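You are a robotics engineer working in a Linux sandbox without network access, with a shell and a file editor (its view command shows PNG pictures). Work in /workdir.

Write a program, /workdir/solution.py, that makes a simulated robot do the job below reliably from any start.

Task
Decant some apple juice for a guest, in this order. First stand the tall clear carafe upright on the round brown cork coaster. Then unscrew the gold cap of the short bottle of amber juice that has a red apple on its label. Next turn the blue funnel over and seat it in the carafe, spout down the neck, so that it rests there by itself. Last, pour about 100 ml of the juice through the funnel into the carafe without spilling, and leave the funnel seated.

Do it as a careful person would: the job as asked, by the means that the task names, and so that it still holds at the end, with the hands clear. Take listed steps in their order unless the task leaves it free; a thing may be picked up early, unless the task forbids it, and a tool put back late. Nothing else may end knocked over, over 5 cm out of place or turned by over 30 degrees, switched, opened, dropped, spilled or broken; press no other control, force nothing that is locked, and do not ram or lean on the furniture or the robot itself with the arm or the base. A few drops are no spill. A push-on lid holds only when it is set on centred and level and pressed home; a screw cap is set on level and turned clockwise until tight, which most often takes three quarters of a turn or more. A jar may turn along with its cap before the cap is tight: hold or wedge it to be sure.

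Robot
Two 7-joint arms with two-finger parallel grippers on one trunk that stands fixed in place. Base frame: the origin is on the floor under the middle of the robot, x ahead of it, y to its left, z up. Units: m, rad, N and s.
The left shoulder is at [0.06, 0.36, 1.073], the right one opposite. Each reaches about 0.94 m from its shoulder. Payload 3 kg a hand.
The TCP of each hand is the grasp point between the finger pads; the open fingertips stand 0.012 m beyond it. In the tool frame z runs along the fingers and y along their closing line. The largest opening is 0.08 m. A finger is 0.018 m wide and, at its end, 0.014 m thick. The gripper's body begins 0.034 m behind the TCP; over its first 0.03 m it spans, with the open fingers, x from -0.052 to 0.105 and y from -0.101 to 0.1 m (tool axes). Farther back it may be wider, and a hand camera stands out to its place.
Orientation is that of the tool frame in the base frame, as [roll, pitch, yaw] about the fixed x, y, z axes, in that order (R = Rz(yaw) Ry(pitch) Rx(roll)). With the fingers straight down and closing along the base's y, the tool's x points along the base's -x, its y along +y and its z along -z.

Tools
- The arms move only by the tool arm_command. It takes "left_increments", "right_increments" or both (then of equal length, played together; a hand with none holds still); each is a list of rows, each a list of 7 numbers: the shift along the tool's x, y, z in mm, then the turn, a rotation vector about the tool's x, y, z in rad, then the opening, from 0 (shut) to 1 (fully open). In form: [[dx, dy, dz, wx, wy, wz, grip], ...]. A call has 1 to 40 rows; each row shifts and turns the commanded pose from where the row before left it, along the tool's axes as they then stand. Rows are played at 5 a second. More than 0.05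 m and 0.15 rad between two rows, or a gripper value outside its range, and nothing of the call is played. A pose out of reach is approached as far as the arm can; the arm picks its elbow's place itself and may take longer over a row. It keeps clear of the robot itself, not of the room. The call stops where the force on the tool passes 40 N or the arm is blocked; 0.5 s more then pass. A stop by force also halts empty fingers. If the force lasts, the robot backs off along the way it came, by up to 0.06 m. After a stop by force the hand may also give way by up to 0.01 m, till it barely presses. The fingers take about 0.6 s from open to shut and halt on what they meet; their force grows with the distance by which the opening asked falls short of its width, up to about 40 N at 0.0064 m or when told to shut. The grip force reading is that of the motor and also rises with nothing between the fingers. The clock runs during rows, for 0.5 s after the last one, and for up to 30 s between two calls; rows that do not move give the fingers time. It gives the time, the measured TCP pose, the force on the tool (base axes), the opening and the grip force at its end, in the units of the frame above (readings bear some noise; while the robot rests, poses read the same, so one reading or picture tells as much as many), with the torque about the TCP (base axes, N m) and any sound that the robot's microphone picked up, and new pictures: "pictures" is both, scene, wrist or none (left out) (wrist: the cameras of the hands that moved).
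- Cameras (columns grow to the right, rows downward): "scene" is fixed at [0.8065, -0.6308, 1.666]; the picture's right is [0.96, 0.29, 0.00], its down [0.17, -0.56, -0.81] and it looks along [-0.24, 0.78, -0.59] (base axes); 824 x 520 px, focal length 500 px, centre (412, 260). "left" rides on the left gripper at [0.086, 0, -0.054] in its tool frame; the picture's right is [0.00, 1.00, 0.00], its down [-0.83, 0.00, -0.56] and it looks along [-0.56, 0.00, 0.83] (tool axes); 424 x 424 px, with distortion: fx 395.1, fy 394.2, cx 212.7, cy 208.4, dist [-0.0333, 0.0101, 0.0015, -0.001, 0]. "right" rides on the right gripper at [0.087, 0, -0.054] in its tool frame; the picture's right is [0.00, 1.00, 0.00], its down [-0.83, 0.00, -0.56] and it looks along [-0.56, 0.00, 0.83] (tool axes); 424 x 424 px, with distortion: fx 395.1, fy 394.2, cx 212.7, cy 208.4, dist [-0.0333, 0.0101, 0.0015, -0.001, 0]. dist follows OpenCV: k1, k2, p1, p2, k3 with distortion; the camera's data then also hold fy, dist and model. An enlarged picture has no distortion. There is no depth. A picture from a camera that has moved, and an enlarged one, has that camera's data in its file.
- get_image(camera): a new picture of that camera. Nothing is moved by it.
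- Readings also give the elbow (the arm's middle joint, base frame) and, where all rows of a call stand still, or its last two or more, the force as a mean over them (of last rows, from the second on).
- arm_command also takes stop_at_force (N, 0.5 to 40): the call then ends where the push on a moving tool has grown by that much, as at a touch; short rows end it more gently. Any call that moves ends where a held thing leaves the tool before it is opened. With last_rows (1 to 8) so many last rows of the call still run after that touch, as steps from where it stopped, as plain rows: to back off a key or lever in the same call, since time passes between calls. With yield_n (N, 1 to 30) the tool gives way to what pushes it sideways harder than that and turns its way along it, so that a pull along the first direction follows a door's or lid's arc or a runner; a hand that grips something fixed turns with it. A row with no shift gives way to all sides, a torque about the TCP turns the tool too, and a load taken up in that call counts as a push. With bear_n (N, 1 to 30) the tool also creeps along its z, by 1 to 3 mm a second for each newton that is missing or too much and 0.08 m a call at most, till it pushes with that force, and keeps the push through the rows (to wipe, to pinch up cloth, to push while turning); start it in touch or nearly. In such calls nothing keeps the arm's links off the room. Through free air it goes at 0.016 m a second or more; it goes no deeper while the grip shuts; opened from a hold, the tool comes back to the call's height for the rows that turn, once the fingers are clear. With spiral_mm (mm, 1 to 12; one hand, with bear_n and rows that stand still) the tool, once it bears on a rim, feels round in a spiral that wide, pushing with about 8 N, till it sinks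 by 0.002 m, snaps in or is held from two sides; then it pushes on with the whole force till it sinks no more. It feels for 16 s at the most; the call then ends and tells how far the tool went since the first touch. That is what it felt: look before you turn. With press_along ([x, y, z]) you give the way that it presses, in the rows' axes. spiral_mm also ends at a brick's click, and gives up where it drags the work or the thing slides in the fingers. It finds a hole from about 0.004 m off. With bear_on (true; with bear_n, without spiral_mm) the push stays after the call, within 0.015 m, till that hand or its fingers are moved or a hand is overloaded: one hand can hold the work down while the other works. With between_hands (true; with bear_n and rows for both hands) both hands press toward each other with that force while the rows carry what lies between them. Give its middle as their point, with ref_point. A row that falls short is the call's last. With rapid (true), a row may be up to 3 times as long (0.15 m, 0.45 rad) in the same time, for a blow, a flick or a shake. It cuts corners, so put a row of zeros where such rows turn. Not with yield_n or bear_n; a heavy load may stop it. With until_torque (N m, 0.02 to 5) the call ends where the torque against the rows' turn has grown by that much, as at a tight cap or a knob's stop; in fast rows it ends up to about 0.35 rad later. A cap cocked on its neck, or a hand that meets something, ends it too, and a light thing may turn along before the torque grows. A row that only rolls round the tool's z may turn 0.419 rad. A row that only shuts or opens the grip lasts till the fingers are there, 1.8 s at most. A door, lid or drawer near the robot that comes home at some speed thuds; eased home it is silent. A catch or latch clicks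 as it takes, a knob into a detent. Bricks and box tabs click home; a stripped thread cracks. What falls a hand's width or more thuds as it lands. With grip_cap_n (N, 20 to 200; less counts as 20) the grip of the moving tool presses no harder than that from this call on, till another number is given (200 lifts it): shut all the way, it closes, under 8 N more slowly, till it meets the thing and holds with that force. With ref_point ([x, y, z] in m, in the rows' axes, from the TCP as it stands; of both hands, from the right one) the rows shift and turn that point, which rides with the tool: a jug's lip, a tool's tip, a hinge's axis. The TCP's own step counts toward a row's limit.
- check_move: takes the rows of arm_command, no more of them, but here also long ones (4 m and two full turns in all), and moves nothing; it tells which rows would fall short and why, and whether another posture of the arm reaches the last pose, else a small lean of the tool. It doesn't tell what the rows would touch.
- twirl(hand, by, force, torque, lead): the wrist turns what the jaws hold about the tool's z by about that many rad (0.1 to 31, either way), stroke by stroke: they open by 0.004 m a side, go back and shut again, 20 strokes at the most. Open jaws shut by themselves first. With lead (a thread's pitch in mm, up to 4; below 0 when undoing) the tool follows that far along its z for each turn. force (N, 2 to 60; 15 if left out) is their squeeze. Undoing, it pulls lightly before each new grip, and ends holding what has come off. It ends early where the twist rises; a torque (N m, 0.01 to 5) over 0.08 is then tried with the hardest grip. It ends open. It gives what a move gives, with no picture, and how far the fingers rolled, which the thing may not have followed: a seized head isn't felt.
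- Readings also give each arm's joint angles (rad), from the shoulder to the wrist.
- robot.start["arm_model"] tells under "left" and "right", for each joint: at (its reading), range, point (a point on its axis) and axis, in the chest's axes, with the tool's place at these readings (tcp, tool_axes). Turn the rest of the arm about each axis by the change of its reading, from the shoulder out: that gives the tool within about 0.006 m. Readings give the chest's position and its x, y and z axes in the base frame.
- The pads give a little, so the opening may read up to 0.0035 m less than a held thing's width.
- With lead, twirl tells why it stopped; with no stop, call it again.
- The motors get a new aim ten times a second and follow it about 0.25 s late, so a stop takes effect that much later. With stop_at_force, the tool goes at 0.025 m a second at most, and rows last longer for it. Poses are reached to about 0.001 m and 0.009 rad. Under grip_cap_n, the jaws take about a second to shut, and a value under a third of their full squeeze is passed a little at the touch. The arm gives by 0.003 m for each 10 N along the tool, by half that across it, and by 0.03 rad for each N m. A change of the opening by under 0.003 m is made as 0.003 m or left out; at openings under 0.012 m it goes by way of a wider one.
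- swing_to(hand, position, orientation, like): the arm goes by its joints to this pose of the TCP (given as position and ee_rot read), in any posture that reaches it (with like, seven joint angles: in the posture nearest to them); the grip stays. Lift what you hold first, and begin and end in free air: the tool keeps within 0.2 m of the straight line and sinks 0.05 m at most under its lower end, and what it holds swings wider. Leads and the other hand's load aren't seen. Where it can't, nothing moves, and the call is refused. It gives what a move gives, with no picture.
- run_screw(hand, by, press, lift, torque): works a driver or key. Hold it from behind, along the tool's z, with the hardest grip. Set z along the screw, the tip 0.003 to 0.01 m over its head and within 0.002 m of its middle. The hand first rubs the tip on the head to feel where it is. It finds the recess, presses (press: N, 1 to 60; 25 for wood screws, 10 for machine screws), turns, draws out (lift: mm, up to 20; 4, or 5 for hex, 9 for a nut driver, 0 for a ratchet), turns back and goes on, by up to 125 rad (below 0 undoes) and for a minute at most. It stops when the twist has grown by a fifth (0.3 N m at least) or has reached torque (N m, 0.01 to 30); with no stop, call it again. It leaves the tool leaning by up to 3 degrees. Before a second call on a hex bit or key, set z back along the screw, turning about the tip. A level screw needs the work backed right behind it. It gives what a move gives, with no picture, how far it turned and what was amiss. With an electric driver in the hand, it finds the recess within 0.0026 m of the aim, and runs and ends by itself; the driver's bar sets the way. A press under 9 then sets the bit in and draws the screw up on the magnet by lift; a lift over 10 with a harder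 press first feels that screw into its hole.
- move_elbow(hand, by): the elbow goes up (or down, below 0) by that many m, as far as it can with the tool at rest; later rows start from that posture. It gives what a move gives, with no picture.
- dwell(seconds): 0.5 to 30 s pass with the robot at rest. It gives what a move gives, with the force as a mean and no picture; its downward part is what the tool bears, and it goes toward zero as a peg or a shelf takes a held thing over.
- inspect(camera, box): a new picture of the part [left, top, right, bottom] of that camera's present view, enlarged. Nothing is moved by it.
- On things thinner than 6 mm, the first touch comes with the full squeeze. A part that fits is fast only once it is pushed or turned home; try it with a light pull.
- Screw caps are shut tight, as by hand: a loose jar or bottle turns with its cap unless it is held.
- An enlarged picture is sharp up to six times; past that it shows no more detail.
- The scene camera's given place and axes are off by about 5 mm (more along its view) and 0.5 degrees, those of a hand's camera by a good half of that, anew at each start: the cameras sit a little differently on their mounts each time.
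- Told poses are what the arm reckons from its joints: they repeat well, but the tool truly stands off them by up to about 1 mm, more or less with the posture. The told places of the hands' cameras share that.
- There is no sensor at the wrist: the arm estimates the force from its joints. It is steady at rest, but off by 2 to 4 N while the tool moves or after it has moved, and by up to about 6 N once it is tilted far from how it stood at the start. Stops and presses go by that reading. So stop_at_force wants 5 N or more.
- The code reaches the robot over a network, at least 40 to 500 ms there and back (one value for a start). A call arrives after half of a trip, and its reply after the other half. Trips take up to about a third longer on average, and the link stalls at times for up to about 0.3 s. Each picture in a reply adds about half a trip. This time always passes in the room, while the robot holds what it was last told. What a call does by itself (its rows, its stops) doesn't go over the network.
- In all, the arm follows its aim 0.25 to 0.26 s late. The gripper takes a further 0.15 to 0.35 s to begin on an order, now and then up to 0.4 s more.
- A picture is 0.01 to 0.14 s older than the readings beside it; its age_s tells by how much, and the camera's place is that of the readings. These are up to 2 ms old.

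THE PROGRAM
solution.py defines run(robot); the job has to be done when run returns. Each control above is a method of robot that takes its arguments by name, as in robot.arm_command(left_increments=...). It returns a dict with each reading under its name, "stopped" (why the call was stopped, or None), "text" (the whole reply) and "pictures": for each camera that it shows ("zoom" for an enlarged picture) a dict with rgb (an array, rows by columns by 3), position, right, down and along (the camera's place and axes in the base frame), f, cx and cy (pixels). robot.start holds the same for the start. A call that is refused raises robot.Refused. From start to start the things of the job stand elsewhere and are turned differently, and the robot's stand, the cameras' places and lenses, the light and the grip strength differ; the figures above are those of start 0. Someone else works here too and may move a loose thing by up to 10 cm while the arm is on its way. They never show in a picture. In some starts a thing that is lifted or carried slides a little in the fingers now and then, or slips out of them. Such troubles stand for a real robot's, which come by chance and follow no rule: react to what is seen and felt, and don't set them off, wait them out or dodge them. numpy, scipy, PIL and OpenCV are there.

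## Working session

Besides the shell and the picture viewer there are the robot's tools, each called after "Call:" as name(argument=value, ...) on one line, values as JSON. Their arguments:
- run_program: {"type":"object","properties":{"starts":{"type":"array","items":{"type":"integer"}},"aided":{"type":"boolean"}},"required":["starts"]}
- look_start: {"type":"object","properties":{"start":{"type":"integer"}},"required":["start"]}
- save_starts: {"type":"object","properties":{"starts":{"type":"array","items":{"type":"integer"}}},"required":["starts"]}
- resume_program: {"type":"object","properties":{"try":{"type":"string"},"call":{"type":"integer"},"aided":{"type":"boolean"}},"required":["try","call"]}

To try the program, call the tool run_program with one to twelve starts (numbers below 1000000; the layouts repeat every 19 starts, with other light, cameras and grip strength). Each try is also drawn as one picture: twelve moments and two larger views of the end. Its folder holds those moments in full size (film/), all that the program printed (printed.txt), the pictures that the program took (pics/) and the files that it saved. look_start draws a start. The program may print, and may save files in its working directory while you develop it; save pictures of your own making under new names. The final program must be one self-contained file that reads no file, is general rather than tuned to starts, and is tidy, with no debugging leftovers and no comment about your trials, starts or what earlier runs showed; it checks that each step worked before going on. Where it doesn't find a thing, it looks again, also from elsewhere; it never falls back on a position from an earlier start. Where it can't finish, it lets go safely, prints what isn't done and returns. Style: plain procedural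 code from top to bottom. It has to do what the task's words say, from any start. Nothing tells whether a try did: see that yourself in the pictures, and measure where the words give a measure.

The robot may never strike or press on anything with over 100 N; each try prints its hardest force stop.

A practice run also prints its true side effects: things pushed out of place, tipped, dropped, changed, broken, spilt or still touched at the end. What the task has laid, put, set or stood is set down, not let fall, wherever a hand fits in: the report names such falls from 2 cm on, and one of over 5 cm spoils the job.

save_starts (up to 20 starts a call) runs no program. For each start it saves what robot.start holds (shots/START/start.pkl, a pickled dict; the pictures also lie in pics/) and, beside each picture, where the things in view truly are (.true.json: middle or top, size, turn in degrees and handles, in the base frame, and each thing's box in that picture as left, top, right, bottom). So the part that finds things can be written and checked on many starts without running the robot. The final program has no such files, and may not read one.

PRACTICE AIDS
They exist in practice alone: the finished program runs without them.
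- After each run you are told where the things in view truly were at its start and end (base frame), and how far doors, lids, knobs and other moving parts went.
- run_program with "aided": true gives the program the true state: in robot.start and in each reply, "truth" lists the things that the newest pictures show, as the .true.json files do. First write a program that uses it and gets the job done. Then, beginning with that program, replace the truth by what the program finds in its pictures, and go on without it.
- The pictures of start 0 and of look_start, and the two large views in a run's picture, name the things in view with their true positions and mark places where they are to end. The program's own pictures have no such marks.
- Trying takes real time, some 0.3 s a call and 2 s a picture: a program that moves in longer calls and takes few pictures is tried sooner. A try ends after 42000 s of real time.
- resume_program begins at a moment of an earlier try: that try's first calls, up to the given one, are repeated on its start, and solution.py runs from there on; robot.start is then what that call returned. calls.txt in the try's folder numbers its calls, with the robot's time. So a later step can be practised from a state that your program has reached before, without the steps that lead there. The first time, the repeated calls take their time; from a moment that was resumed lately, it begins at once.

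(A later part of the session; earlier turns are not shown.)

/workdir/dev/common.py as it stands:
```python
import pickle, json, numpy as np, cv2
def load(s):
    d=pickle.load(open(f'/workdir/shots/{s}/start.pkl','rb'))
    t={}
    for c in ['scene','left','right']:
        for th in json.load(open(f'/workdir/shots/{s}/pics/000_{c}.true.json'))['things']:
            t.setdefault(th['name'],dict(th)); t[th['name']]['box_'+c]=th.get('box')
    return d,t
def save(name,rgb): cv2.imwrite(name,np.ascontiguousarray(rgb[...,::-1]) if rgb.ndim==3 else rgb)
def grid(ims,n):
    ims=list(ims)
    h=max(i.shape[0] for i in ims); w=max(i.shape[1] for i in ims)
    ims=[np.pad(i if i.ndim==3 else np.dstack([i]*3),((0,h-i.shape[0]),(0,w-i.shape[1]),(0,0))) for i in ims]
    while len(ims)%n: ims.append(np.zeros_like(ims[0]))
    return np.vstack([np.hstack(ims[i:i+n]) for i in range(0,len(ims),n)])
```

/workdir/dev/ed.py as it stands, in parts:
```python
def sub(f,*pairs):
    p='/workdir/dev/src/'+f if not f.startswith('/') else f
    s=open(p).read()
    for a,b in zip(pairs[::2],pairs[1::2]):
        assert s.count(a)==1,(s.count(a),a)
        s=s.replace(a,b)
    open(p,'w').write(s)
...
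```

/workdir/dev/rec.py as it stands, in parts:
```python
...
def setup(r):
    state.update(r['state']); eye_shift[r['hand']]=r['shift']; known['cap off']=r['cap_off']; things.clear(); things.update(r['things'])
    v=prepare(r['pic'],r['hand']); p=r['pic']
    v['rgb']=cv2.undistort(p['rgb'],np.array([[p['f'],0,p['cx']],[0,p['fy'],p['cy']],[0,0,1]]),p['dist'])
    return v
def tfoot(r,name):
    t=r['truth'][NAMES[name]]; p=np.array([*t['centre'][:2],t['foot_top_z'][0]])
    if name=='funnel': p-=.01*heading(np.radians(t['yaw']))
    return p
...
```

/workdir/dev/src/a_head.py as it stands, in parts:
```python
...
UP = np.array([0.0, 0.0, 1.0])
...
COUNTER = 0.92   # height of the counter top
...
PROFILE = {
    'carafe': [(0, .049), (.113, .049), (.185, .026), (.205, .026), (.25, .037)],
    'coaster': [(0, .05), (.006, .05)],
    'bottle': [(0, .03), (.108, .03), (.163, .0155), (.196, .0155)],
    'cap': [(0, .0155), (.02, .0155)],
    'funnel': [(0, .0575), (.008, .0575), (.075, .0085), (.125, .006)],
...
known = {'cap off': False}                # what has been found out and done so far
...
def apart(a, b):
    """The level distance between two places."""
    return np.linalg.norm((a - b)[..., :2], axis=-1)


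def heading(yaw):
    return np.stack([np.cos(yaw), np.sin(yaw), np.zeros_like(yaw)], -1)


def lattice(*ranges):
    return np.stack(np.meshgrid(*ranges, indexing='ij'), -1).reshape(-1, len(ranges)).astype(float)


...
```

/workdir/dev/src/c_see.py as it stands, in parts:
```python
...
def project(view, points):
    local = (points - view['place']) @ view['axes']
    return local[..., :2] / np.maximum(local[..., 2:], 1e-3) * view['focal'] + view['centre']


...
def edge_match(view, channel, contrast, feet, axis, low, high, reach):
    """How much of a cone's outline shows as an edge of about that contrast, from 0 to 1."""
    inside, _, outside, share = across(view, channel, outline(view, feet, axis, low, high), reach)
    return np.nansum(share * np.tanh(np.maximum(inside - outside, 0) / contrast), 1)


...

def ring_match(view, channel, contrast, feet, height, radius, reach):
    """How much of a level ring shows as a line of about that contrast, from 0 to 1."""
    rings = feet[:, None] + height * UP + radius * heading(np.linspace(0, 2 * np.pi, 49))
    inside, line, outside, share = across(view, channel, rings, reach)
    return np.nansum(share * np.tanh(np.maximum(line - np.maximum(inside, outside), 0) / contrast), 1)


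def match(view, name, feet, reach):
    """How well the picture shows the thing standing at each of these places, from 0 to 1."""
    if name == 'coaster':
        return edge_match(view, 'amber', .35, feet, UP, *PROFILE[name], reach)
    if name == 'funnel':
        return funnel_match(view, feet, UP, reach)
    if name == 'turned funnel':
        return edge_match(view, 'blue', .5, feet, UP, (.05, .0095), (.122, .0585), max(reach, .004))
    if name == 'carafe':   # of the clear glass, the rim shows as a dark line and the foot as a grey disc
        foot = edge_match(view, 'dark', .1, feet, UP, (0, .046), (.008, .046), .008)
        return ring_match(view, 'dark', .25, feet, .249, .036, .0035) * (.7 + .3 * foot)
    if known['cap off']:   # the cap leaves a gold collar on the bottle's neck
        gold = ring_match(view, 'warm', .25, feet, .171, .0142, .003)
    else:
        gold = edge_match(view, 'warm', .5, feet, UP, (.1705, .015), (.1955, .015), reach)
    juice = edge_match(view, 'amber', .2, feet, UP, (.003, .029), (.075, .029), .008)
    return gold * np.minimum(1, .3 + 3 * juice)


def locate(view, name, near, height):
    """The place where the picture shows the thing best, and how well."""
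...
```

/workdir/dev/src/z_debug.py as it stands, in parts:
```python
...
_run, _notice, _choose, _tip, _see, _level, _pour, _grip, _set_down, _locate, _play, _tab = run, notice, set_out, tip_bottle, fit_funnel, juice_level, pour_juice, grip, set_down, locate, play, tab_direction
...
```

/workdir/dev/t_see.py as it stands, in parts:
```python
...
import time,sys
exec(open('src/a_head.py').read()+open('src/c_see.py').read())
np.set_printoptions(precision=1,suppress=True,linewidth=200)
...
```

```bash
cd /workdir/dev && cat src/e_steps.py
```

```text
# ---------------------------------------------------------------- finding, taking and carrying things

def notice(views, name):
    """Bring a thing's place up to date from the pictures; tells whether they show it."""
    height = COUNTER + (.006 + SEAT - .125) * (name == 'turned funnel')
    for near in [things[name]] * (name in things) + [None] if name in things else [None]:
        found = [locate(view, name, near, height) + (view,) for view in views]
        foot, score, view = max(found, key=lambda result: result[1])
        if score > ENOUGH[name]:
            if name == 'carafe' and 'coaster' in things and apart(foot, things['coaster']) < .04:
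                foot, _ = locate(view, name, foot, COUNTER + .006)
            things[name] = foot
            return True
    return False


def take_stock(views):
    """Bring all places up to date; gives the names of the things that the pictures don't show."""
    missing = [name for name in ('coaster', 'bottle', 'funnel') if not notice(views, name)]
    if 'funnel' in missing and notice(views, 'turned funnel'):
        things.pop('funnel', None)
        things['carafe'] = things['turned funnel'] - (SEAT - .125) * UP
        return [name for name in missing if name == 'bottle']
    things.pop('turned funnel', None)
    return missing + ['carafe'] * (not notice(views, 'carafe'))


def survey(robot):
    """Find all things afresh, from more and more places until none is missing. Ends with both arms parked."""
    for hand in OTHER:
        park(robot, hand)
    views = known['views'] = [look(robot, hand) for hand in OTHER]
    missing = take_stock(views)
    for lookout in LOOKOUTS[2:]:
        if missing:
            look_out(robot, *lookout)
            views.append(look(robot, lookout[0]))
            park(robot, lookout[0])
            missing = take_stock(views)
    if missing:
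        raise Setback('not found: ' + ', '.join(missing))


def take(robot, hand, name, options, legs):
    """Grip a thing from the side, by the best of the options (cost, poses from the grasp on), aiming by sight.

    Gives the poses after the grasp and the pictures taken on the way in."""
    planned = things[name]
    opening[hand], views = .08, []
    route = set_out(robot, hand, 'take the ' + name, [(cost, way_in(hand, way[0]) + way[1:]) for cost, way in options],
                    [(besides(), EMPTY)] + [(besides(name), EMPTY)] * 2 + legs)
    for stop in route[1:3]:
        move(robot, hand, [shifted(stop, things[name] - planned)])
        views.append(look(robot, hand))
        if not notice(views[-1:], name) or apart(things[name], planned) > .02:
            raise Setback(f'the {name} is no longer where it was seen')
    grasp = shifted(route[3], things[name] - planned)
    move(robot, hand, [backed(grasp, .05), grasp], step=.015)
    grip(robot, hand, name, GRIP[name][1] - .005, GRIP[name][1] + .005)
    return route[4:], views


def transfers(hand, name, grasp, foot):
    """Options (cost, poses from the grasp on) to carry a thing to a place, set it down and go."""
    for yaw in np.arctan2(grasp[1, 2], grasp[0, 2]) + np.radians([-60, -40, -20, 0, 20, 40, 60]):
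        end = side_grasp(name, foot, yaw)
        for cost, way in carries(grasp, end):
            yield cost + .05 * abs(yaw), [grasp] + way + [end] + way_out(hand, end)


def transfer_legs(name):
    return [(besides(name), load_of(name))] * 5 + [(besides(name), EMPTY)] * 2


def fetch(robot, hand, name, places):
    """Grip a thing so that it can be carried to one of the places (cost, foot); gives that place."""
    options = [(price + cost + .05 * abs(yaw), way) for price, foot in places for yaw in YAWS
               for cost, way in transfers(hand, name, side_grasp(name, things[name], yaw), foot)]
    way, _ = take(robot, hand, name, options, transfer_legs(name))
    return min((foot for _, foot in places), key=lambda foot: apart(foot, way[4][:3, 3]))


def carry(robot, hand, name, foot):
    """Carry the held thing to just over a place; gives the pose that sets it down there."""
    start = tcp(hand)
    start[2, 3] = trail[hand][0][2, 3]
    options = [(cost, [tcp(hand)] + way[1:]) for cost, way in transfers(hand, name, start, foot)]
    route = set_out(robot, hand, 'carry the ' + name, options, transfer_legs(name))
    move(robot, hand, route[1:5], step=.015, arc=.08)
    return route[5]


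# ---------------------------------------------------------------- the carafe

def stand_carafe(robot):
    """One hand looks at the coaster from close by and brings the carafe; the other watches whether it has moved."""
    hand = known.setdefault('carafe hand', 'right')
    try:
        notice([look(robot, OTHER[hand])], 'coaster')
        from_afar = things['coaster']
        if not notice([watch(robot, hand, from_afar, besides(), .5 if hand == 'right' else -.5, 1.2)], 'coaster'):
            raise Setback('the coaster is no longer where it was seen')
        target = things['coaster']
        bias = (target - from_afar) * (apart(target, from_afar) < .015)
        park(robot, hand)
        fetch(robot, hand, 'carafe', [(0, target + .006 * UP)])
        for _ in range(4):
            end = carry(robot, hand, 'carafe', target + .006 * UP)
            if not notice([look(robot, OTHER[hand])], 'coaster') or apart(things['coaster'] + bias, target) < .012:
                break
            target = things['coaster'] + bias
    except NoWay:
        known['carafe hand'] = OTHER[hand]
        raise
    set_down(robot, hand, end)
    things['carafe'] = target + .006 * UP
    withdraw(robot, hand)


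# ---------------------------------------------------------------- the cap

def cap_grasps(foot):
    """Ways down onto the cap of a bottle that stands there."""
    grasps = [aim(foot + .191 * UP, yaw, np.pi / 2) for yaw in np.radians(np.arange(0, 360, 30))]
    return [[aloft('right', shifted(grasp, [-.05, -.05, 0])), raised(grasp, .06), grasp] for grasp in grasps]


def cap_legs():
    """On the cap the hand needs room to spin."""
    sweep = np.array([(*(.09 * heading(angle))[:2], -.058, .024) for angle in np.radians(np.arange(0, 360, 20))])
    return [(besides(), EMPTY), (besides('bottle'), sweep)]


def hold_bottle(robot):
    """Hold the bottle on the counter with the left hand where the right one can work on its cap."""
    home = things.pop('bottle')
    places = [(0, home)] + [(cost + .25 + .3 * apart(spot, home), spot) for cost, spot in free_spots(.04)]
    scores, _ = rate('right', [way for _, foot in places for way in cap_grasps(foot)], cap_legs(), alone=True)
    things['bottle'] = home
    places = sorted([(cost - score, foot) for (cost, foot), score in zip(places, scores.reshape(len(places), -1).max(1))
                     if score > .2], key=lambda place: place[0])[:5]
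    if places and places[0][1] is home:
        grasps = [(.1 * abs(yaw + .3), side_grasp('bottle', home, yaw)) for yaw in YAWS]
        take(robot, 'left', 'bottle', [(cost, [grasp]) for cost, grasp in grasps], [])
        return home
    spot = fetch(robot, 'left', 'bottle', [place for place in places if place[1] is not home])
    home = things['bottle']
    end = carry(robot, 'left', 'bottle', spot)
    way_back = trail['left']
    set_down(robot, 'left', end, .07)
    things['bottle'] = spot
    grip(robot, 'left', 'bottle', .054, .064)
    trail['left'] = way_back
    return home


def unscrew_cap(robot):
    planned = things['bottle']
    route = set_out(robot, 'right', 'reach the cap', [(0, way) for way in cap_grasps(planned)], cap_legs(), alone=True)
    opening['right'] = .056
    move(robot, 'right', route[1:2])
    if not notice([look(robot, 'right')], 'bottle') or apart(things['bottle'], planned) > .015:
        raise Setback('the cap is not where the left hand holds the bottle')
    grasp = shifted(route[2], things['bottle'] - planned)
    move(robot, 'right', [raised(grasp, .03), grasp], step=.012)
    wrist = joints('right')[6]
    for _ in range(3):
        state.update(robot.twirl(hand='right', by=-6.3, force=40, lead=-3))
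        if 'come off' in (state['stopped'] or ''):
            break
    else:
        raise Setback('the cap does not come off')
    opening['right'] = 0
    if move(robot, 'right', [raised(tcp('right'), .025)], step=.004, stop_at_force=12):
        raise Setback('the cap still hangs on the bottle')
    known['cap off'] = True
    tools, _, directions = chain('right', joints('right')[None])
    unwind = (wrist - joints('right')[6]) * np.sign(directions[0, 6] @ tools[0, :3, 2])
    move(robot, 'right', [raised(tcp('right'), .025) @ pose(turn(share * unwind * UP), 0) for share in (0, .33, .67, 1)])


def lay_cap_down(robot, home):
    now, options = tcp('right'), []
    yaw = np.arctan2(now[1, 0], now[0, 0])
    for cost, spot in free_spots(.025):
        lane = min(apart(spot, frame[:3, 3] + share * (following - frame)[:3, 3]) for share in np.linspace(0, 1, 11)
                   for frame, following in zip(trail['left'], trail['left'][1:] + trail['left'][-1:]))
        crowding = sum(max(0, .2 - apart(spot, foot)) for foot in [home, *things.values()]) + (lane < .08)
        for turned in (-1.2, -.6, 0, .6, 1.2):
            for height in (now[2, 3], COUNTER + .33):
                end = aim(spot + (.015 + LIFT) * UP, yaw + turned, np.pi / 2)
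                options.append((cost + crowding + .3 * apart(spot, now[:3, 3]) + .03 * abs(turned) + height,
                                [now, above(now, height), above(end, height), end]))
    route = set_out(robot, 'right', 'lay the cap down', options, [(besides('bottle'), EMPTY)] + [(besides(), EMPTY)] * 2)
    move(robot, 'right', route[1:], step=.02)
    set_down(robot, 'right', raised(route[-1], -LIFT), .056)
    things['cap'] = np.array([*route[-1][:2, 3], COUNTER])
    withdraw(robot, 'right')


def uncap_bottle(robot):
    home = hold_bottle(robot)
    unscrew_cap(robot)
    lay_cap_down(robot, home)
    put_back(robot, 'left')
    things['bottle'] = home
    withdraw(robot, 'left')


# ---------------------------------------------------------------- the funnel

def rim_grasp(mouth, yaw, roll):
    """A pinch on the near wall of a funnel whose mouth is up, with the fingers along the wall."""
    return aim(mouth - .0478 * heading(yaw) - .018 * UP, yaw, np.radians(55), roll)


def rim_options(mouth, axis=-UP, tab=np.zeros(3)):
    """Options (cost, poses) to pinch the upturned funnel's wall away from its tab."""
    lean = turn(np.cross(-UP, axis))
    grasps = [pose(lean, mouth - lean @ mouth) @ rim_grasp(mouth, yaw, roll)
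              for yaw in np.radians(np.arange(-135, 61, 15)) for roll in (-np.pi / 2, np.pi / 2)
              if -heading(yaw) @ tab < .8]
    return [(0, [aloft('left', backed(grasp, .07)), backed(grasp, .07), grasp]) for grasp in grasps]


def turn_funnel(robot):
    """Take the funnel by its spout with the right hand and turn it mouth up where the left one reaches it."""
    foot = things['funnel']
    mouths = lattice(known['edge'] + np.array([.02, .1, .18]), np.arange(-.2, .21, .08), COUNTER + np.array([.3, .38, .5]))
    scores, _ = rate('left', [way for mouth in mouths for _, way in rim_options(mouth)],
                     [(besides('funnel'), EMPTY)] * 2, alone=True)
    ease = np.mean(scores.reshape(len(mouths), -1) > .7, 1)
    options = []
    for mouth, share in zip(mouths[ease > .25], ease[ease > .25]):
        price = mouth[2] - mouth[0] + .5 * apart(mouth, foot) - min(share, .5)
        for yaw in YAWS[3:]:
            grasp = side_grasp('funnel', foot, yaw)
            for shown in YAWS[9:-1]:
                for roll in (-np.pi, np.pi):
                    turning = [backed(aim(mouth - .095 * UP, shown, 0, part * roll), .003) for part in (0, .5, 1)]
                    options.append((price + .05 * abs(yaw), [grasp, above(grasp, mouth[2] - .095)] + turning
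                                    + way_out('right', backed(turning[-1], .03))))
    rest = besides('funnel')
    way, _ = take(robot, 'right', 'funnel', options, [(rest, load_of('funnel'))] * 4 + [(rest, EMPTY)] * 2)
    move(robot, 'right', way[:4], step=.02, arc=.1)
    return way[3][:3, 3] + .003 * way[3][:3, 2] + .095 * UP


def seat_options(start, in_hand):
    """Options (cost, poses) to bring the pinched funnel over the carafe and into it.

    in_hand is the funnel's frame (at its mouth, z up) in the tool frame."""
    seat, upright = things['carafe'] + SEAT * UP, start @ in_hand
    upright = turn(np.cross(upright[:3, 2], UP)) @ upright[:3, :3]
    for yaw in YAWS:
        seated = pose(turn(yaw * UP) @ upright, seat) @ np.linalg.inv(in_hand)
        for lean in (0, .25, .5):
            axes = turn(lean * unit(np.cross(seated[:3, 2], UP))) @ turn(yaw * UP) @ upright
            over = pose(axes, things['carafe'] + .275 * UP + .125 * axes[:, 2]) @ np.linalg.inv(in_hand)
            height = max(start[2, 3], over[2, 3])
            level = pose(turn(-yaw * UP) @ over[:3, :3], [*start[:2, 3], height])
            yield .02 * abs(yaw) + .5 * lean, [start, level, above(over, height), over, seated, backed(seated, .05)]


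def see_funnel(view, mouth, axis):
    mouth, axis, score = fit_funnel(view, mouth, axis)
    if score < .3:
        raise Setback('the funnel is not where it should be in the hand')
    return mouth, axis


def funnel_in_hand(mouth, axis):
    return np.linalg.inv(tcp('left')) @ pose(turn(np.cross(-UP, axis)), mouth)


def hand_funnel_over(robot, mouth):
    """Pinch the funnel's wall with the left hand and free its spout; gives its frame in the left tool frame."""
    things.pop('funnel')
    view = watch(robot, 'left', mouth, {**besides(), 'turned funnel': mouth - .125 * UP}, -.9, .75)
    mouth, axis = see_funnel(view, mouth, -UP)
    options = []
    for _, way in rim_options(mouth, axis, tab_direction(view, mouth, axis)):
        in_hand = np.linalg.inv(way[-1]) @ pose(turn(np.cross(-UP, axis)), mouth)
        options += [(cost, way + onward[1:]) for cost, onward in seat_options(way[-1], in_hand)]
    near, _ = rate('left', [way[:3] for _, way in options], [(besides(), EMPTY)] * 2)
    options = [(cost - score, way) for (cost, way), score in zip(options, near) if score > .2]
    route = set_out(robot, 'left', 'take over the funnel', options,
                    [(besides(), EMPTY)] * 5 + [(besides('carafe'), EMPTY)] * 2, alone=True)
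    opening['left'] = .036
    move(robot, 'left', route[1:2])
    move(robot, 'left', route[2:3], step=.012)
    grip(robot, 'left', 'funnel', .001, .008, force=20)
    trail['left'] = []
    jaws(robot, 'right', .06)
    things['turned funnel'] = mouth - .125 * UP
    withdraw(robot, 'right')
    return funnel_in_hand(mouth, axis)


def insert_funnel(robot, in_hand):
    """Lower the funnel into the carafe while the right hand's camera watches both, and let go."""
    park(robot, 'right')
    things.pop('turned funnel')
    legs = [(besides(), EMPTY)] * 3 + [(besides('carafe'), EMPTY)] * 2
    for attempt in range(4):
        route = set_out(robot, 'left', 'seat the funnel', list(seat_options(tcp('left'), in_hand)), legs)
        if attempt and difference(tcp('left'), route[3])[0] < .02:
            break
        move(robot, 'left', route[1:4], step=.02, arc=.1)
        obstacles = {**besides(), 'turned funnel': things['carafe'] + .275 * UP}
        view, funnel = watch(robot, 'right', things['carafe'] + .3 * UP, obstacles, 1.2, .7), tcp('left') @ in_hand
        in_hand = funnel_in_hand(*see_funnel(view, funnel[:3, 3], -funnel[:3, 2]))
        if not notice([view], 'carafe'):
            raise Setback('the carafe is not under the funnel')
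    move(robot, 'left', [route[3], blend(route[3], route[4], .85)], step=.012, arc=.06)
    move(robot, 'left', route[4:5], step=.003, stop_at_force=6)
    jaws(robot, 'left', .03)
    things['turned funnel'] = things['carafe'] + (SEAT - .125) * UP
    withdraw(robot, 'left')


def seat_funnel(robot):
    insert_funnel(robot, hand_funnel_over(robot, turn_funnel(robot)))


# ---------------------------------------------------------------- the juice

def juice_volume(level, tilt=0.0, offset=0.0):
    """The ml in the bottle at this tilt if the surface passes through a point at that height and off the axis."""
    heights = np.arange(BOTTLE_INSIDE[0][0], BOTTLE_INSIDE[-1][0], .0002)
    radii = np.interp(heights, *np.transpose(BOTTLE_INSIDE))
    dry = np.clip((offset - (level - heights) / np.tan(max(tilt, 1e-6))) / radii, -1, 1)
    return 200 * np.sum(radii ** 2 * (np.arccos(dry) - dry * np.sqrt(1 - dry ** 2)))


def brim_tilt(volume):
    """The tilt at which so many ml just reach the bottle's lip."""
    tilts = np.radians(np.arange(105, 40, -.25))
    return np.interp(volume, [juice_volume(BOTTLE_INSIDE[-1][0], tilt, BOTTLE_INSIDE[-1][1]) for tilt in tilts], tilts)


def tipped(mouth, yaw, side, tilt):
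    """The left tool's pose that tips the bottle so far to that side, with its lip coming over the funnel's mouth."""
    tool = aim(np.zeros(3), yaw, 0, side * tilt)
    short = np.interp(tilt, [0, .5, .96], [.19, .11, .018])
    lip = mouth + (.034 + .06 * np.cos(tilt)) * UP - short * side * heading(yaw - np.pi / 2)
    return backed(shifted(tool, lip - (.193 - GRIP['bottle'][0]) * tool[:3, 0]), .003)


def pour_juice(robot):
    home, mouth = things['bottle'], things['turned funnel'] + .125 * UP
    options = []
    for yaw in YAWS:
        grasp = side_grasp('bottle', home, yaw)
        for pouring in YAWS[np.abs(YAWS - yaw) < 1.4]:
            for side in (-1, 1):
                tipping = [tipped(mouth, pouring, side, tilt) for tilt in (0, .5, .96, 1.3, 1.62)]
                lifted = above(grasp, tipping[0][2, 3])
                for near in (0, .08, .16):
                    halfway = shifted(blend(lifted, tipping[0], .5), [-near, 0, 0])
                    options.append((.05 * (abs(yaw) + abs(pouring)) + near + .5 * difference(lifted, tipping[0])[0],
                                    [grasp, lifted, halfway] + tipping))
    legs = [(besides('bottle'), load_of('bottle'))] * 3 + [(besides('bottle', 'turned funnel'), EMPTY)] * 4
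    way, views = take(robot, 'left', 'bottle', options, legs)
    volume = juice_volume(juice_level(views, things['bottle']))
    goal = known.setdefault('to remain', volume - PORTION)
    move(robot, 'left', way[:3], step=.015, arc=.08)
    if not notice([look(robot, 'right')], 'turned funnel') or apart(things['turned funnel'], mouth) > .015:
        raise Setback('the funnel is no longer where it was seen')
    yaw, side = np.arctan2(way[2][1, 2], way[2][0, 2]), np.sign(way[4][:3, 0] @ way[2][:3, 1])
    tip_bottle(robot, mouth, yaw, side, volume, goal)
    put_back(robot, 'left')
    grasp, views = tcp('left'), []
    move(robot, 'left', [backed(grasp, .05)], step=.015)
    for stop in way_in('left', grasp)[2:0:-1]:
        move(robot, 'left', [stop], step=.015)
        views.append(look(robot, 'left'))
    notice(views[:1], 'bottle')
    known['to pour'] = juice_volume(juice_level(views, things['bottle'])) - goal
    move(robot, 'left', way_in('left', grasp)[:1])


def tip_bottle(robot, mouth, yaw, side, volume, goal):
    """Tip the bottle over the funnel for long enough that it runs down from volume to goal, and right it."""
    move(robot, 'left', [tipped(mouth, yaw, side, tilt) for tilt in (.5, .96)], step=.015, arc=.08)
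    brim, full = brim_tilt(volume), brim_tilt(goal - 25)
    tilts = [*np.linspace(.96, brim, 7)[1:], *np.linspace(brim, full, 7)[1:], *[full] * 22, *np.linspace(full, .96, 7)[1:]]
    play(robot, 'left', [tipped(mouth, yaw, side, tilt) for tilt in tilts])


# ---------------------------------------------------------------- the job

def left_to_do():
    """The steps that are still open, in their order."""
    standing = 'turned funnel' in things or {'carafe', 'coaster'} <= set(things) and apart(
        things['carafe'], things['coaster']) < .02
    steps = [(standing, stand_carafe, 'stand the carafe on the coaster'),
             (known['cap off'], uncap_bottle, 'unscrew the cap'),
             ('turned funnel' in things, seat_funnel, 'seat the funnel in the carafe'),
             (known.get('to pour', PORTION) < 12, pour_juice, 'pour the juice')]
    return [(action, words) for done, action, words in steps if not done]


def run(robot):
    state.update(robot.start)
    pictures = {hand: robot.get_image(camera=hand)['pictures'][hand] for hand in OTHER}
    for hand, picture in pictures.items():
        eye_shift[hand] = calibrate(picture, hand)
    known['edge'] = np.mean([counter_edge(prepare(picture, hand)) for hand, picture in pictures.items()])
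    for _ in range(16):
        try:
            survey(robot)
            if not left_to_do():
                return
            left_to_do()[0][0](robot)
        except (Setback, robot.Refused) as why:
            print('Setback:', why)
            for hand in ('right', 'left'):
                let_go(robot, hand)
    print('Not done:', '; '.join(words for _, words in left_to_do()))
```

```bash
cd /workdir/dev && cat src/z_debug.py rec.py ed.py; ls /workdir /workdir/dev; ls /workdir/tries 2>/dev/null | tail -20
```

```text
# ================= debugging only
import pickle, time
np.set_printoptions(precision=3, suppress=True, linewidth=200)
NAMES = {'carafe': 'carafe', 'coaster': 'coaster', 'bottle': 'apple juice bottle', 'funnel': 'funnel', 'turned funnel': 'funnel'}
REC = []; TR = {}
_run, _notice, _choose, _tip, _see, _level, _pour, _grip, _set_down, _locate, _play, _tab = run, notice, set_out, tip_bottle, fit_funnel, juice_level, pour_juice, grip, set_down, locate, play, tab_direction
def T(): return '%6.1f' % state['time_s']
def look(robot, hand):
    r = robot.get_image(camera=hand); v = prepare(r['pictures'][hand], hand)
    tr = {x['name']: x for x in r.get('truth', [])}
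    for k, x in tr.items():
        if k in TR and np.linalg.norm(np.subtract(x['centre'], TR[k]['centre'])) > .004: print(T(), '   truth', k, TR[k]['centre'], '->', x['centre'], 'tilt', x['tilt'])
    TR.update(tr); v['id'] = len(REC)
    REC.append(dict(pic=r['pictures'][hand], hand=hand, state={k: x for k, x in state.items() if k not in ('pictures', 'text')}, shift=eye_shift[hand], truth=dict(TR), cap_off=known['cap off'], things=dict(things), asked=[]))
    return v
SC = []
def locate(view, name, *a):
    r = _locate(view, name, *a); SC.append(r[1]); return r
def notice(views, name, *a, **k):
    SC.clear(); ok = _notice(views, name, *a, **k); t = TR.get(NAMES[name])
    for v in views: REC[v['id']]['asked'].append(name)
    err = (things[name][:2] - t['centre'][:2]) * 1000 if ok and t else None
    print(T(), 'notice', name, [v['id'] for v in views], np.round(SC, 2), things[name] if ok else 'NOT SEEN', '' if err is None else 'err %s' % err.round(1))
    if HELP and name == 'bottle' and t and (not ok or np.abs(err).max() > 8):
        things[name] = np.array([*t['centre'][:2], COUNTER]); print('      HELPED'); return True
    return ok
def set_out(robot, hand, purpose, options, *a, **k):
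    route = _choose(robot, hand, purpose, options, *a, **k)
    print(T(), 'plan', hand, purpose, [(*f[:3, 3].round(2).tolist(), int(np.degrees(np.arctan2(f[1, 2], f[0, 2])))) for f in (route[min(3, len(route) - 1)], route[-1])], joints(hand).round(1))
    return route
def fit_funnel(view, mouth, axis, *a):
    m, x, s = _see(view, mouth, axis, *a); REC[view['id']]['asked'].append(('fit', mouth, axis)); t = TR.get('funnel', {})
    print(T(), 'fit funnel', view['id'], 'shift', ((m - mouth) * 1000).round(1), 'axis', x, 'score %.2f' % s, 'centre', m + .0625 * x, 'true', t.get('centre'), t.get('tilt'))
    return m, x, s
def tab_direction(*a):
    r = _tab(*a); print(T(), 'tab', r); return r
def juice_level(views, foot):
    r = _level(views, foot); print(T(), 'level', [v['id'] for v in views], '%.4f' % r, [round(float(_level([v], foot)), 4) for v in views], '%.0f ml' % juice_volume(r))
    for v in views: REC[v['id']]['asked'].append(('level', foot))
    return r
def grip(robot, hand, name, *a, **k):
    try: _grip(robot, hand, name, *a, **k)
    finally: print(T(), 'grip', hand, name, state[hand + '_grip_width'], state[hand + '_ft_force'])
def play(robot, hand, frames, **k):
    try: return _play(robot, hand, frames, **k)
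    finally:
        extra = [l for l in state['text'].split('\n') if l.startswith('heard') or 'out of reach' in l]
        if extra or state['stopped'] or 'stop_at_force' in k: print(T(), '  >>', hand, (state['stopped'] or '')[:70], extra, 'to go', ((frames[-1] - tcp(hand))[:3, 3] * 1000).round(1), 'at', tcp(hand)[:3, 3], 'F', state[hand + '_ft_force'], 'w', state[hand + '_grip_width'])
def tip_bottle(robot, mouth, yaw, side, volume, goal):
    if POUR: return _tip(robot, mouth, yaw, side, volume, goal)
    move(robot, 'left', [tipped(mouth, yaw, side, tilt) for tilt in (.5, .96)], step=.015, arc=.08); look(robot, 'right')
def pour_juice(robot):
    _pour(robot); print(T(), 'to pour', known['to pour'])
    if not POUR: known['to pour'] = 0
def run(robot):
    t0 = time.time(); twirl = robot.twirl
    def twirl2(**k):
        r = twirl(**k); print(T(), 'twirl', r['stopped'], r['right_grip_width'], r['right_ft_force'], r['left_ft_force']); return r
    robot.twirl = twirl2; check = robot.check_move
    def check2(**k):
        r = check(**k)
        if 'every row is in' not in r['text']: print(T(), 'CHECK', r['text'][:250].replace('\n', ' / '))
        return r
    robot.check_move = check2
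    try: _run(robot)
    finally:
        pickle.dump(REC, open('rec.pkl', 'wb')); print(T(), 'end; real %.0f s' % (time.time() - t0), 'edge %.3f' % known['edge'], eye_shift)
import glob,pickle,sys
from common import *
exec(''.join(open(f).read() for f in sorted(glob.glob('/workdir/dev/src/[a-e]_*.py'))))
np.set_printoptions(precision=3,suppress=True,linewidth=200)
NAMES = {'carafe': 'carafe', 'coaster': 'coaster', 'bottle': 'apple juice bottle', 'funnel': 'funnel', 'turned funnel': 'funnel'}
def recs(n): return pickle.load(open(glob.glob(f'/workdir/runs/{int(n):03d}_*/rec.pkl')[0],'rb'))
def setup(r):
    state.update(r['state']); eye_shift[r['hand']]=r['shift']; known['cap off']=r['cap_off']; things.clear(); things.update(r['things'])
    v=prepare(r['pic'],r['hand']); p=r['pic']
    v['rgb']=cv2.undistort(p['rgb'],np.array([[p['f'],0,p['cx']],[0,p['fy'],p['cy']],[0,0,1]]),p['dist'])
    return v
def tfoot(r,name):
    t=r['truth'][NAMES[name]]; p=np.array([*t['centre'][:2],t['foot_top_z'][0]])
    if name=='funnel': p-=.01*heading(np.radians(t['yaw']))
    return p
def draw(v,curves,k=2,img=None):
    big=cv2.resize(v['rgb'] if img is None else img,None,fx=k,fy=k,interpolation=cv2.INTER_CUBIC)
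    for c in curves:
        for u in project(v,np.reshape(c,(-1,3))):
            if np.abs(u).max()<1e4: cv2.circle(big,tuple(np.int32((u+.5)*k)),1,(255,0,255),-1)
    return big
def ring(foot,z,r,n=49): return foot+z*UP+r*heading(np.linspace(0,2*np.pi,n))
def recs(n,s='*'): return pickle.load(open(glob.glob(f'/workdir/runs/{int(n):03d}_start{s}/rec.pkl')[0],'rb'))
def sub(f,*pairs):
    p='/workdir/dev/src/'+f if not f.startswith('/') else f
    s=open(p).read()
    for a,b in zip(pairs[::2],pairs[1::2]):
        assert s.count(a)==1,(s.count(a),a)
        s=s.replace(a,b)
    open(p,'w').write(s)
def redef(f,name,new):
    import re
    p='/workdir/dev/src/'+f; s=open(p).read()
    m=re.search(r'^def '+name+r'\(.*?(?=\n\n\n|\Z)',s,re.S|re.M); assert m,name
    t=s[:m.start()]+new.strip('\n')+s[m.end():] if new else s[:m.start()]+s[m.end():].lstrip('\n')
    open(p,'w').write(t.rstrip('\n')+'\n')
/workdir:
dev
pics
runs
shots
solution.py
start0

/workdir/dev:
base.py
build.sh
common.py
e1.py
e2.py
e3.py
e4.py
ed.py
fing.py
fing0.npy
fing1.npy
fing2.py
m.png
mall.sh
mock.py
mont.py
o1.txt
o2.txt
plan.py
prof.py
r1.py
r2.py
rec.py
sc0.png
sc12.png
sc16.png
sc4.png
sc8.png
src
steps0.py
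steps1.py
steps2.py
steps3.py
steps3a.py
t_cal.py
t_see.py
t_sw.py
v1.py
w.png
x.py
z.png
```

```bash
cd /workdir/dev && python3 - <<'E'
from ed import *
sub('z_debug.py',"def T(): return","""import builtins
LOG = open('log.txt', 'w'); SETB = [0]; MAXSET = 4
class Abort(BaseException): pass
def print(*a):
    builtins.print(*a, file=LOG, flush=True)
    if a and a[0] in ('Setback:', 'Not done:', 'While letting go:'): builtins.print(T(), *[str(x)[:110] for x in a])
    if a and a[0] == 'Setback:':
        SETB[0] += 1
        if SETB[0] >= MAXSET: raise Abort
def T(): return""","    try: _run(robot)\n","    try: _run(robot)\n    except Abort: pass\n")
E
cat common.py mont.py; ls ../runs; cat > t1.py <<'E'
from rec import *
import os
for d in sorted(glob.glob('/workdir/runs/01[24]_*/rec.pkl')):
    R=pickle.load(open(d,'rb')); print(d,len(R))
    for i,r in enumerate(R):
        print(i,r['hand'],'%.0f'%r['state']['time_s'],np.round(r['state'][r['hand']+'_position'],2),r['cap_off'],[a for a in dict.fromkeys(x if isinstance(x,str) else x[0] for x in r['asked'])]) if 0 else None
E
python3 t1.py
```

```text
import pickle, json, numpy as np, cv2
def load(s):
    d=pickle.load(open(f'/workdir/shots/{s}/start.pkl','rb'))
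    t={}
    for c in ['scene','left','right']:
        for th in json.load(open(f'/workdir/shots/{s}/pics/000_{c}.true.json'))['things']:
            t.setdefault(th['name'],dict(th)); t[th['name']]['box_'+c]=th.get('box')
    return d,t
def save(name,rgb): cv2.imwrite(name,np.ascontiguousarray(rgb[...,::-1]) if rgb.ndim==3 else rgb)
def grid(ims,n):
    ims=list(ims)
    h=max(i.shape[0] for i in ims); w=max(i.shape[1] for i in ims)
    ims=[np.pad(i if i.ndim==3 else np.dstack([i]*3),((0,h-i.shape[0]),(0,w-i.shape[1]),(0,0))) for i in ims]
    while len(ims)%n: ims.append(np.zeros_like(ims[0]))
    return np.vstack([np.hstack(ims[i:i+n]) for i in range(0,len(ims),n)])
import sys,glob,cv2
from common import *
run=glob.glob(f'/workdir/runs/{sys.argv[1]}_*')[0]; n=int(sys.argv[2])
fs=[]
for a in sys.argv[3:]: fs+=sorted(glob.glob(f'{run}/pics/{a}*.png')) or sorted(glob.glob(f'{run}/{a}*.png'))
ims=[]
for f in fs:
    im=cv2.imread(f); cv2.putText(im,f.split('/')[-1][:-4],(5,18),0,0.6,(0,0,255),2); ims.append(im)
g=grid(ims,n)
s=min(1,1700/g.shape[1],1400/g.shape[0])
cv2.imwrite('/workdir/dev/m.png',cv2.resize(g,None,fx=s,fy=s,interpolation=cv2.INTER_AREA))
002_start5
003_start5
004_start5
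005_start5
006_start0
007_start0
008_start0
009_start0
010_start0
012_start9
013_start9
014_start0
014_start1
014_start5
014_start9
/workdir/runs/012_start9/rec.pkl 38
/workdir/runs/014_start0/rec.pkl 69
/workdir/runs/014_start1/rec.pkl 127
/workdir/runs/014_start5/rec.pkl 68
/workdir/runs/014_start9/rec.pkl 68
```

```bash
cd /workdir/dev && grep -n "Abort" src/z_debug.py && cat > t1.py <<'E'
from rec import *
# unique views
U=[];seen=set()
for d in sorted(glob.glob('/workdir/runs/01[24]_*/rec.pkl')):
    R=pickle.load(open(d,'rb'))
    for i,r in enumerate(R):
        key=(d,r['hand'],tuple(np.round(r['state'][r['hand']+'_position'],2)),r['cap_off'],tuple(np.round(r['truth']['carafe']['centre'],2)) if 'carafe' in r['truth'] else 0)
        if key in seen: continue
        seen.add(key); r['tag']=d.split('/')[-2]+':%d'%i; U.append(r)
print(len(U)); pickle.dump(U,open('U.pkl','wb'))
for r in U:
    if r['cap_off'] and '014_start0' in r['tag']: print(r['tag'],r['hand'],np.round(r['state'][r['hand']+'_position'],2),[a for a in dict.fromkeys(x if isinstance(x,str) else x[0] for x in r['asked'])])
E
python3 t1.py
```

```text
11:class Abort(BaseException): pass
17:        if SETB[0] >= MAXSET: raise Abort
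77:    except Abort: pass
97
014_start0:17 left [0.42 0.36 1.44] ['coaster', 'bottle', 'funnel', 'carafe']
014_start0:18 right [ 0.45 -0.27  1.44] ['coaster', 'bottle', 'funnel', 'carafe']
014_start0:19 right [ 0.68 -0.23  1.1 ] ['funnel']
014_start0:20 right [ 0.71 -0.2   1.07] ['funnel']
014_start0:27 right [ 0.68 -0.23  1.09] ['funnel']
014_start0:32 right [ 0.72 -0.2   1.07] ['funnel']
```

```bash
cd /workdir/dev && cat > t2.py <<'E'
from rec import *
U=pickle.load(open('U.pkl','rb'))
ims=[]
for r in U:
    if r['cap_off'] and 'bottle' in r['asked'] and r['state'][r['hand']+'_position'][2]>1.3:
        v=setup(r); f=tfoot(r,'bottle'); c=project(v,f+.11*UP)
        if not (20<c[0]<404 and 20<c[1]<404): continue
        foot,s=locate(v,'bottle',f,COUNTER)
        M=np.array([[2.5,0,150-2.5*c[0]],[0,2.5,200-2.5*c[1]]])
        im=cv2.warpAffine(v['rgb'],M,(300,400),flags=cv2.INTER_CUBIC)
        cv2.putText(im,r['tag'][4:]+' %.2f'%s,(3,15),0,.5,(255,0,0),1); ims.append(im)
print(len(ims)); save('m.png',grid(ims[:18],6))
E
python3 t2.py
```

```text
15
```

View /workdir/dev/m.png

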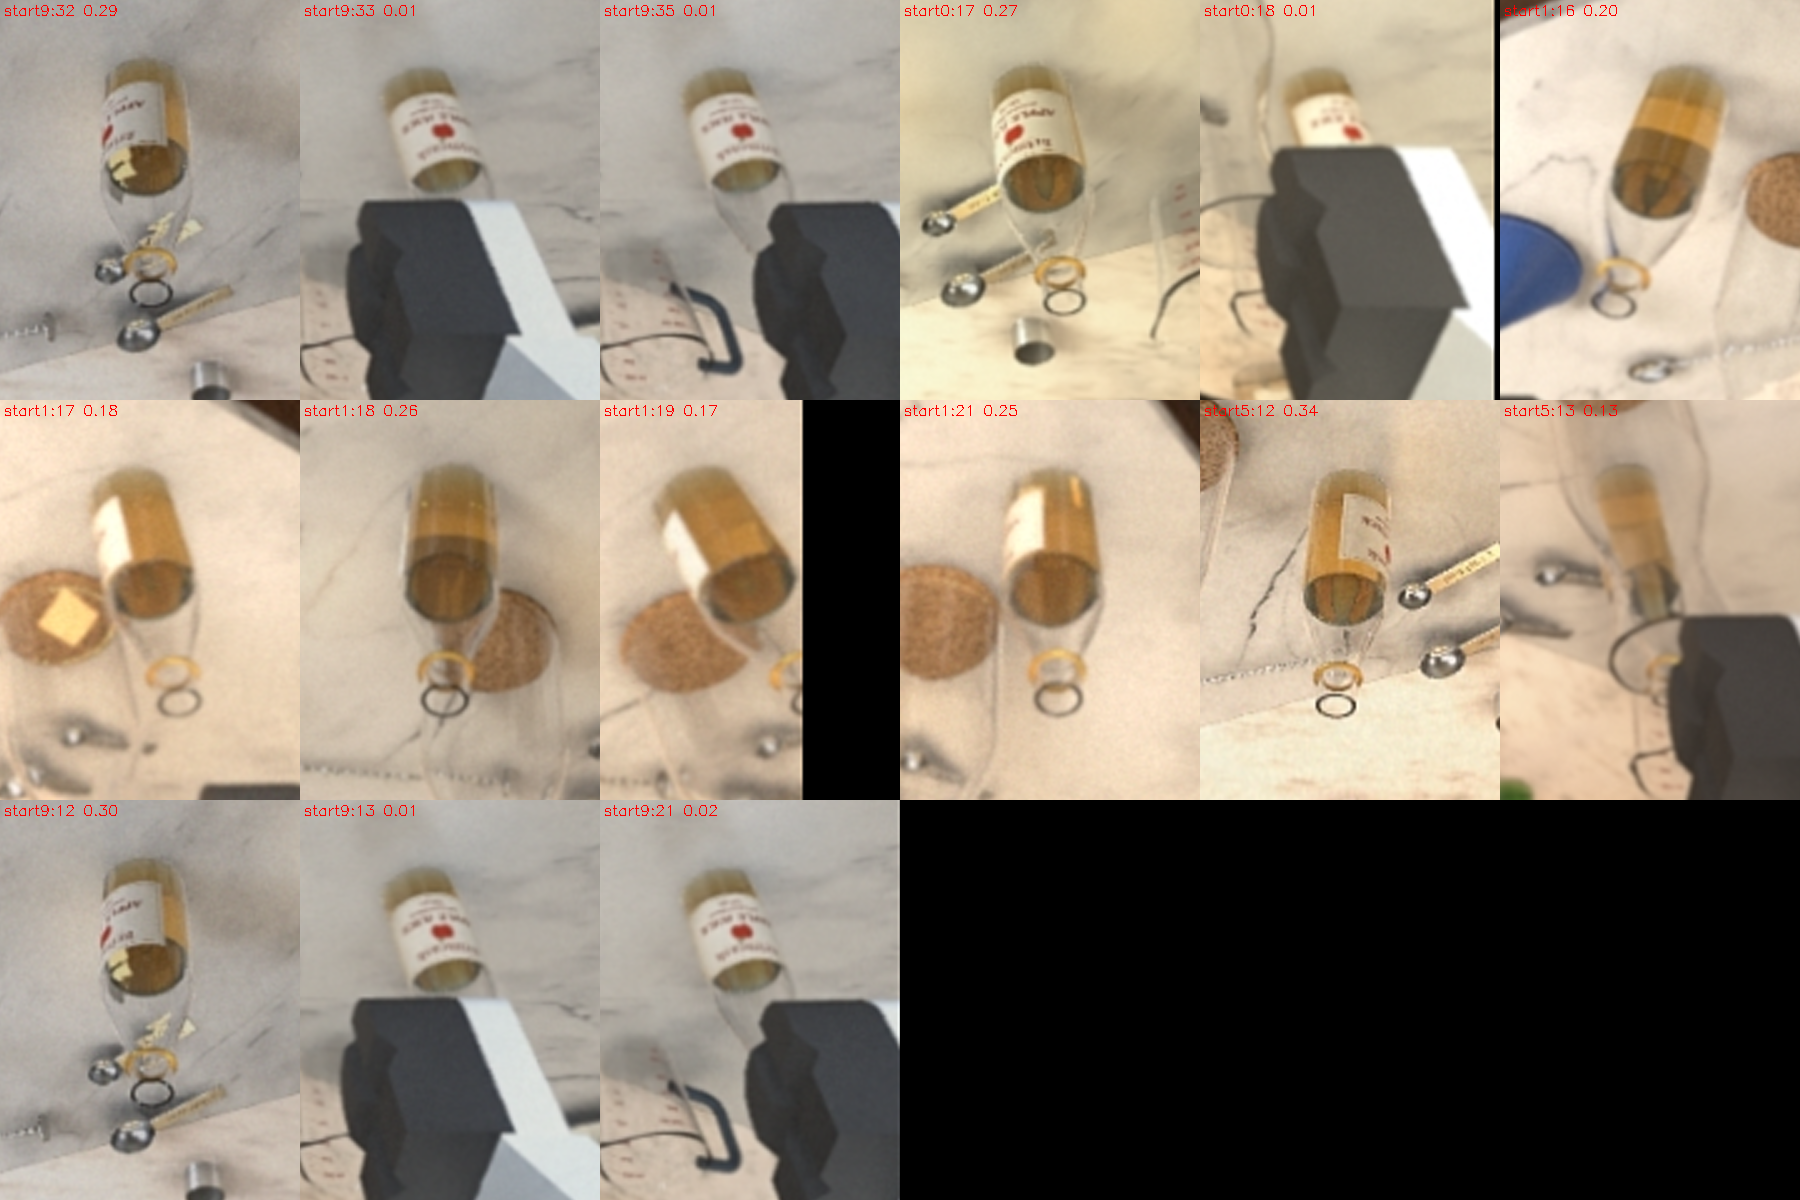

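```bash
cd /workdir/dev && cat > t3.py <<'E'
from rec import *
U=pickle.load(open('U.pkl','rb'))
# fit mouth ring and collar geometry relative to each other
for r in U:
    if r['cap_off'] and 'bottle' in r['asked'] and r['state'][r['hand']+'_position'][2]>1.3:
        v=setup(r); f=tfoot(r,'bottle')
        foot,s=locate(v,'bottle',f,COUNTER)
        if s<.15: continue
        F=f+lattice(*[np.arange(-.012,.0121,.0006)]*2,[0])
        best=max((ring_match(v,'dark',.15,F,.193,rr,.003).max(),rr) for rr in np.arange(.010,.0135,.0005))
        m=ring_match(v,'dark',.15,F,.193,.0115,.003); fm=F[m.argmax()]
        c=max((ring_match(v,'warm',.15,fm[None],z,rr,.003)[0],round(z,4),round(rr,4)) for z in np.arange(.164,.178,.001) for rr in np.arange(.012,.017,.0005))
        print(r['tag'],'%.2f %.4f'%best,((fm-f)*1000).round(1),'collar %.2f %.3f %.4f'%c,'juice %.2f'%edge_match(v,'amber',.2,fm[None],UP,(.003,.029),(.075,.029),.008)[0])
E
python3 t3.py
```

```text
012_start9:32 0.71 0.0115 [-6.6  0.6  0. ] collar 0.64 0.171 0.0125 juice 0.74
014_start0:17 0.75 0.0115 [-2.4 -1.8  0. ] collar 0.65 0.172 0.0120 juice 0.56
014_start1:16 0.58 0.0105 [0.  0.6 0. ] collar 0.53 0.173 0.0125 juice 0.85
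014_start1:17 0.62 0.0115 [-1.2  2.4  0. ] collar 0.50 0.172 0.0125 juice 0.62
014_start1:18 0.89 0.0110 [ 0.6 -0.6  0. ] collar 0.47 0.170 0.0125 juice 0.92
014_start1:19 0.17 0.0100 [0.  3.6 0. ] collar 0.29 0.172 0.0130 juice 0.63
014_start1:21 0.79 0.0105 [-1.2  1.8  0. ] collar 0.63 0.172 0.0125 juice 0.75
014_start5:12 0.81 0.0110 [ 1.2 -5.4  0. ] collar 0.76 0.171 0.0125 juice 0.77
014_start9:12 0.74 0.0120 [-7.2  0.6  0. ] collar 0.66 0.171 0.0125 juice 0.74
```

```bash
cd /workdir/dev && python3 - <<'E'
from ed import *
sub('c_see.py',"""    if known['cap off']:   # the cap leaves a gold collar on the bottle's neck
        gold = ring_match(view, 'warm', .25, feet, .171, .0142, .003)
    else:
        gold = edge_match(view, 'warm', .5, feet, UP, (.1705, .015), (.1955, .015), reach)
    juice = edge_match(view, 'amber', .2, feet, UP, (.003, .029), (.075, .029), .008)
    return gold * np.minimum(1, .3 + 3 * juice)""","""    if known['cap off']:
        top = neck_match(view, feet, UP)
    else:
        top = edge_match(view, 'warm', .5, feet, UP, (.1705, .015), (.1955, .015), reach)
    juice = edge_match(view, 'amber', .2, feet, UP, (.003, .029), (.075, .029), .008)
    return top * np.minimum(1, .3 + 3 * juice)""",
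"""def ring_match(view, channel, contrast, feet, height, radius, reach):
    \"\"\"How much of a level ring shows as a line of about that contrast, from 0 to 1.\"\"\"
    rings = feet[:, None] + height * UP + radius * heading(np.linspace(0, 2 * np.pi, 49))
""","""def ring_match(view, channel, contrast, centres, radius, reach):
    \"\"\"How much of a level ring shows as a line of about that contrast, from 0 to 1.\"\"\"
    rings = centres[:, None] + radius * heading(np.linspace(0, 2 * np.pi, 49))
""",
"def match(view","""def neck_match(view, feet, axis):
    \"\"\"The open bottle's lip shows as a dark line, above the gold collar that the cap leaves behind.\"\"\"
    return np.sqrt(ring_match(view, 'dark', .15, feet + .193 * axis, .0112, .003)
                   * ring_match(view, 'warm', .15, feet + .1715 * axis, .0125, .003))


def match(view""",
"ring_match(view, 'dark', .25, feet, .249, .036, .0035)","ring_match(view, 'dark', CC[0], feet + .249 * UP, .036, CC[1])")
E
cat > t4.py <<'E'
from rec import *
import rec
U=pickle.load(open('U.pkl','rb'))
name=sys.argv[1]
V=[]
for r in U:
    if name not in r['asked'] or (name=='bottle' and not r['cap_off']): continue
    v=setup(r); f=tfoot(r,name); V.append((r,v,f))
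for CC in eval(sys.argv[2]):
  rec.CC=CC; T=[];Fa=[]
  for r,v,f in V:
    known['cap off']=r['cap_off']
    foot,s=locate(v,name,f,f[2])
    step=.003 if name in('carafe','bottle') else .006
    feet=lattice(.5+np.arange(0,.45,step),np.arange(-.45,.65,step),[COUNTER]); feet=feet[apart(feet,f)>.03]
    u=project(v,feet+PROFILE[name][-1][0]*.7*UP); feet=feet[(np.abs(u-212)<260).all(1)]
    m=match(v,name,feet,step); b=feet[m.argmax()]
    b,fs=locate(v,name,b,COUNTER)
    if apart(b,f)<.02: fs=m.max()
    T.append(s);Fa.append(fs)
  print(CC,'true',np.int32(np.sort(T)*100)); print('   false',np.int32(np.sort(Fa)*100)[-25:])
E
time python3 t4.py bottle "[0]" > o1.txt & time python3 t4.py carafe "[(.25,.0035),(.12,.0035),(.12,.0025)]"; wait; cat o1.txt
```

```text
(0.25, 0.0035) true [ 0  0  0  1  1  1  2 13 24 25 25 26 26 26 29 29 30 41 42 42 46 46 46 47 47 51 52 52 53 54 54 54 54 55 56 56 58 58 58 58 59 59 60 60 61 61 66 67 68 68]
   false [23 23 23 23 23 23 23 24 24 25 25 26 27 28 28 28 29 29 29 29 29 29 31 31 31]
(0.12, 0.0035) true [ 0  0  1  1  3  3  4 19 30 33 36 37 37 39 41 45 48 51 52 58 59 60 60 60 60 61 61 61 61 62 66 66 68 69 70 70 72 72 73 73 74 74 74 75 75 75 76 76 76 77]
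   false [29 29 29 31 31 31 31 32 32 32 33 33 34 34 34 34 34 34 34 35 35 35 35 35 36]
(0.12, 0.0025) true [ 0  0  1  1  3  3  4 19 29 33 34 36 37 37 41 43 44 47 51 54 55 57 57 57 58 58 58 59 60 60 60 61 64 65 66 67 68 68 68 68 68 69 69 70 70 71 71 72 72 74]
   false [28 28 28 28 28 28 28 28 28 29 29 29 29 30 30 31 31 32 32 32 32 32 33 33 33]
0 true [ 0  0  1  1  1  1 13 20 51 56 63 64 67 69 71 78]
   false [ 5  6  6  7  8  8  8  8  8  9  9 12 13 13 18 19]
real	0m26.744s
user	0m23.252s
sys	0m3.175s

real	2m38.025s
user	2m41.664s
sys	0m20.573s
```

```bash
cd /workdir/dev && cat > t5.py <<'E'
from rec import *
import rec
rec.CC=(.12,.003)
U=pickle.load(open('U.pkl','rb'))
ims=[]
for r in U:
    if 'carafe' in r['asked']:
        v=setup(r); f=tfoot(r,'carafe'); c=project(v,f+.15*UP)
        foot,s=locate(v,'carafe',f,f[2])
        if not .15<s<.5: continue
        k=1.5
        M=np.array([[k,0,150-k*c[0]],[0,k,200-k*c[1]]])
        im=cv2.warpAffine(v['rgb'],M,(300,400),flags=cv2.INTER_CUBIC)
        cv2.putText(im,r['tag'][4:]+' %.2f'%s,(3,15),0,.5,(255,0,0),1); ims.append(im)
print(len(ims)); save('m.png',grid(ims[:10],5))
E
python3 t5.py
```

```text
10
```

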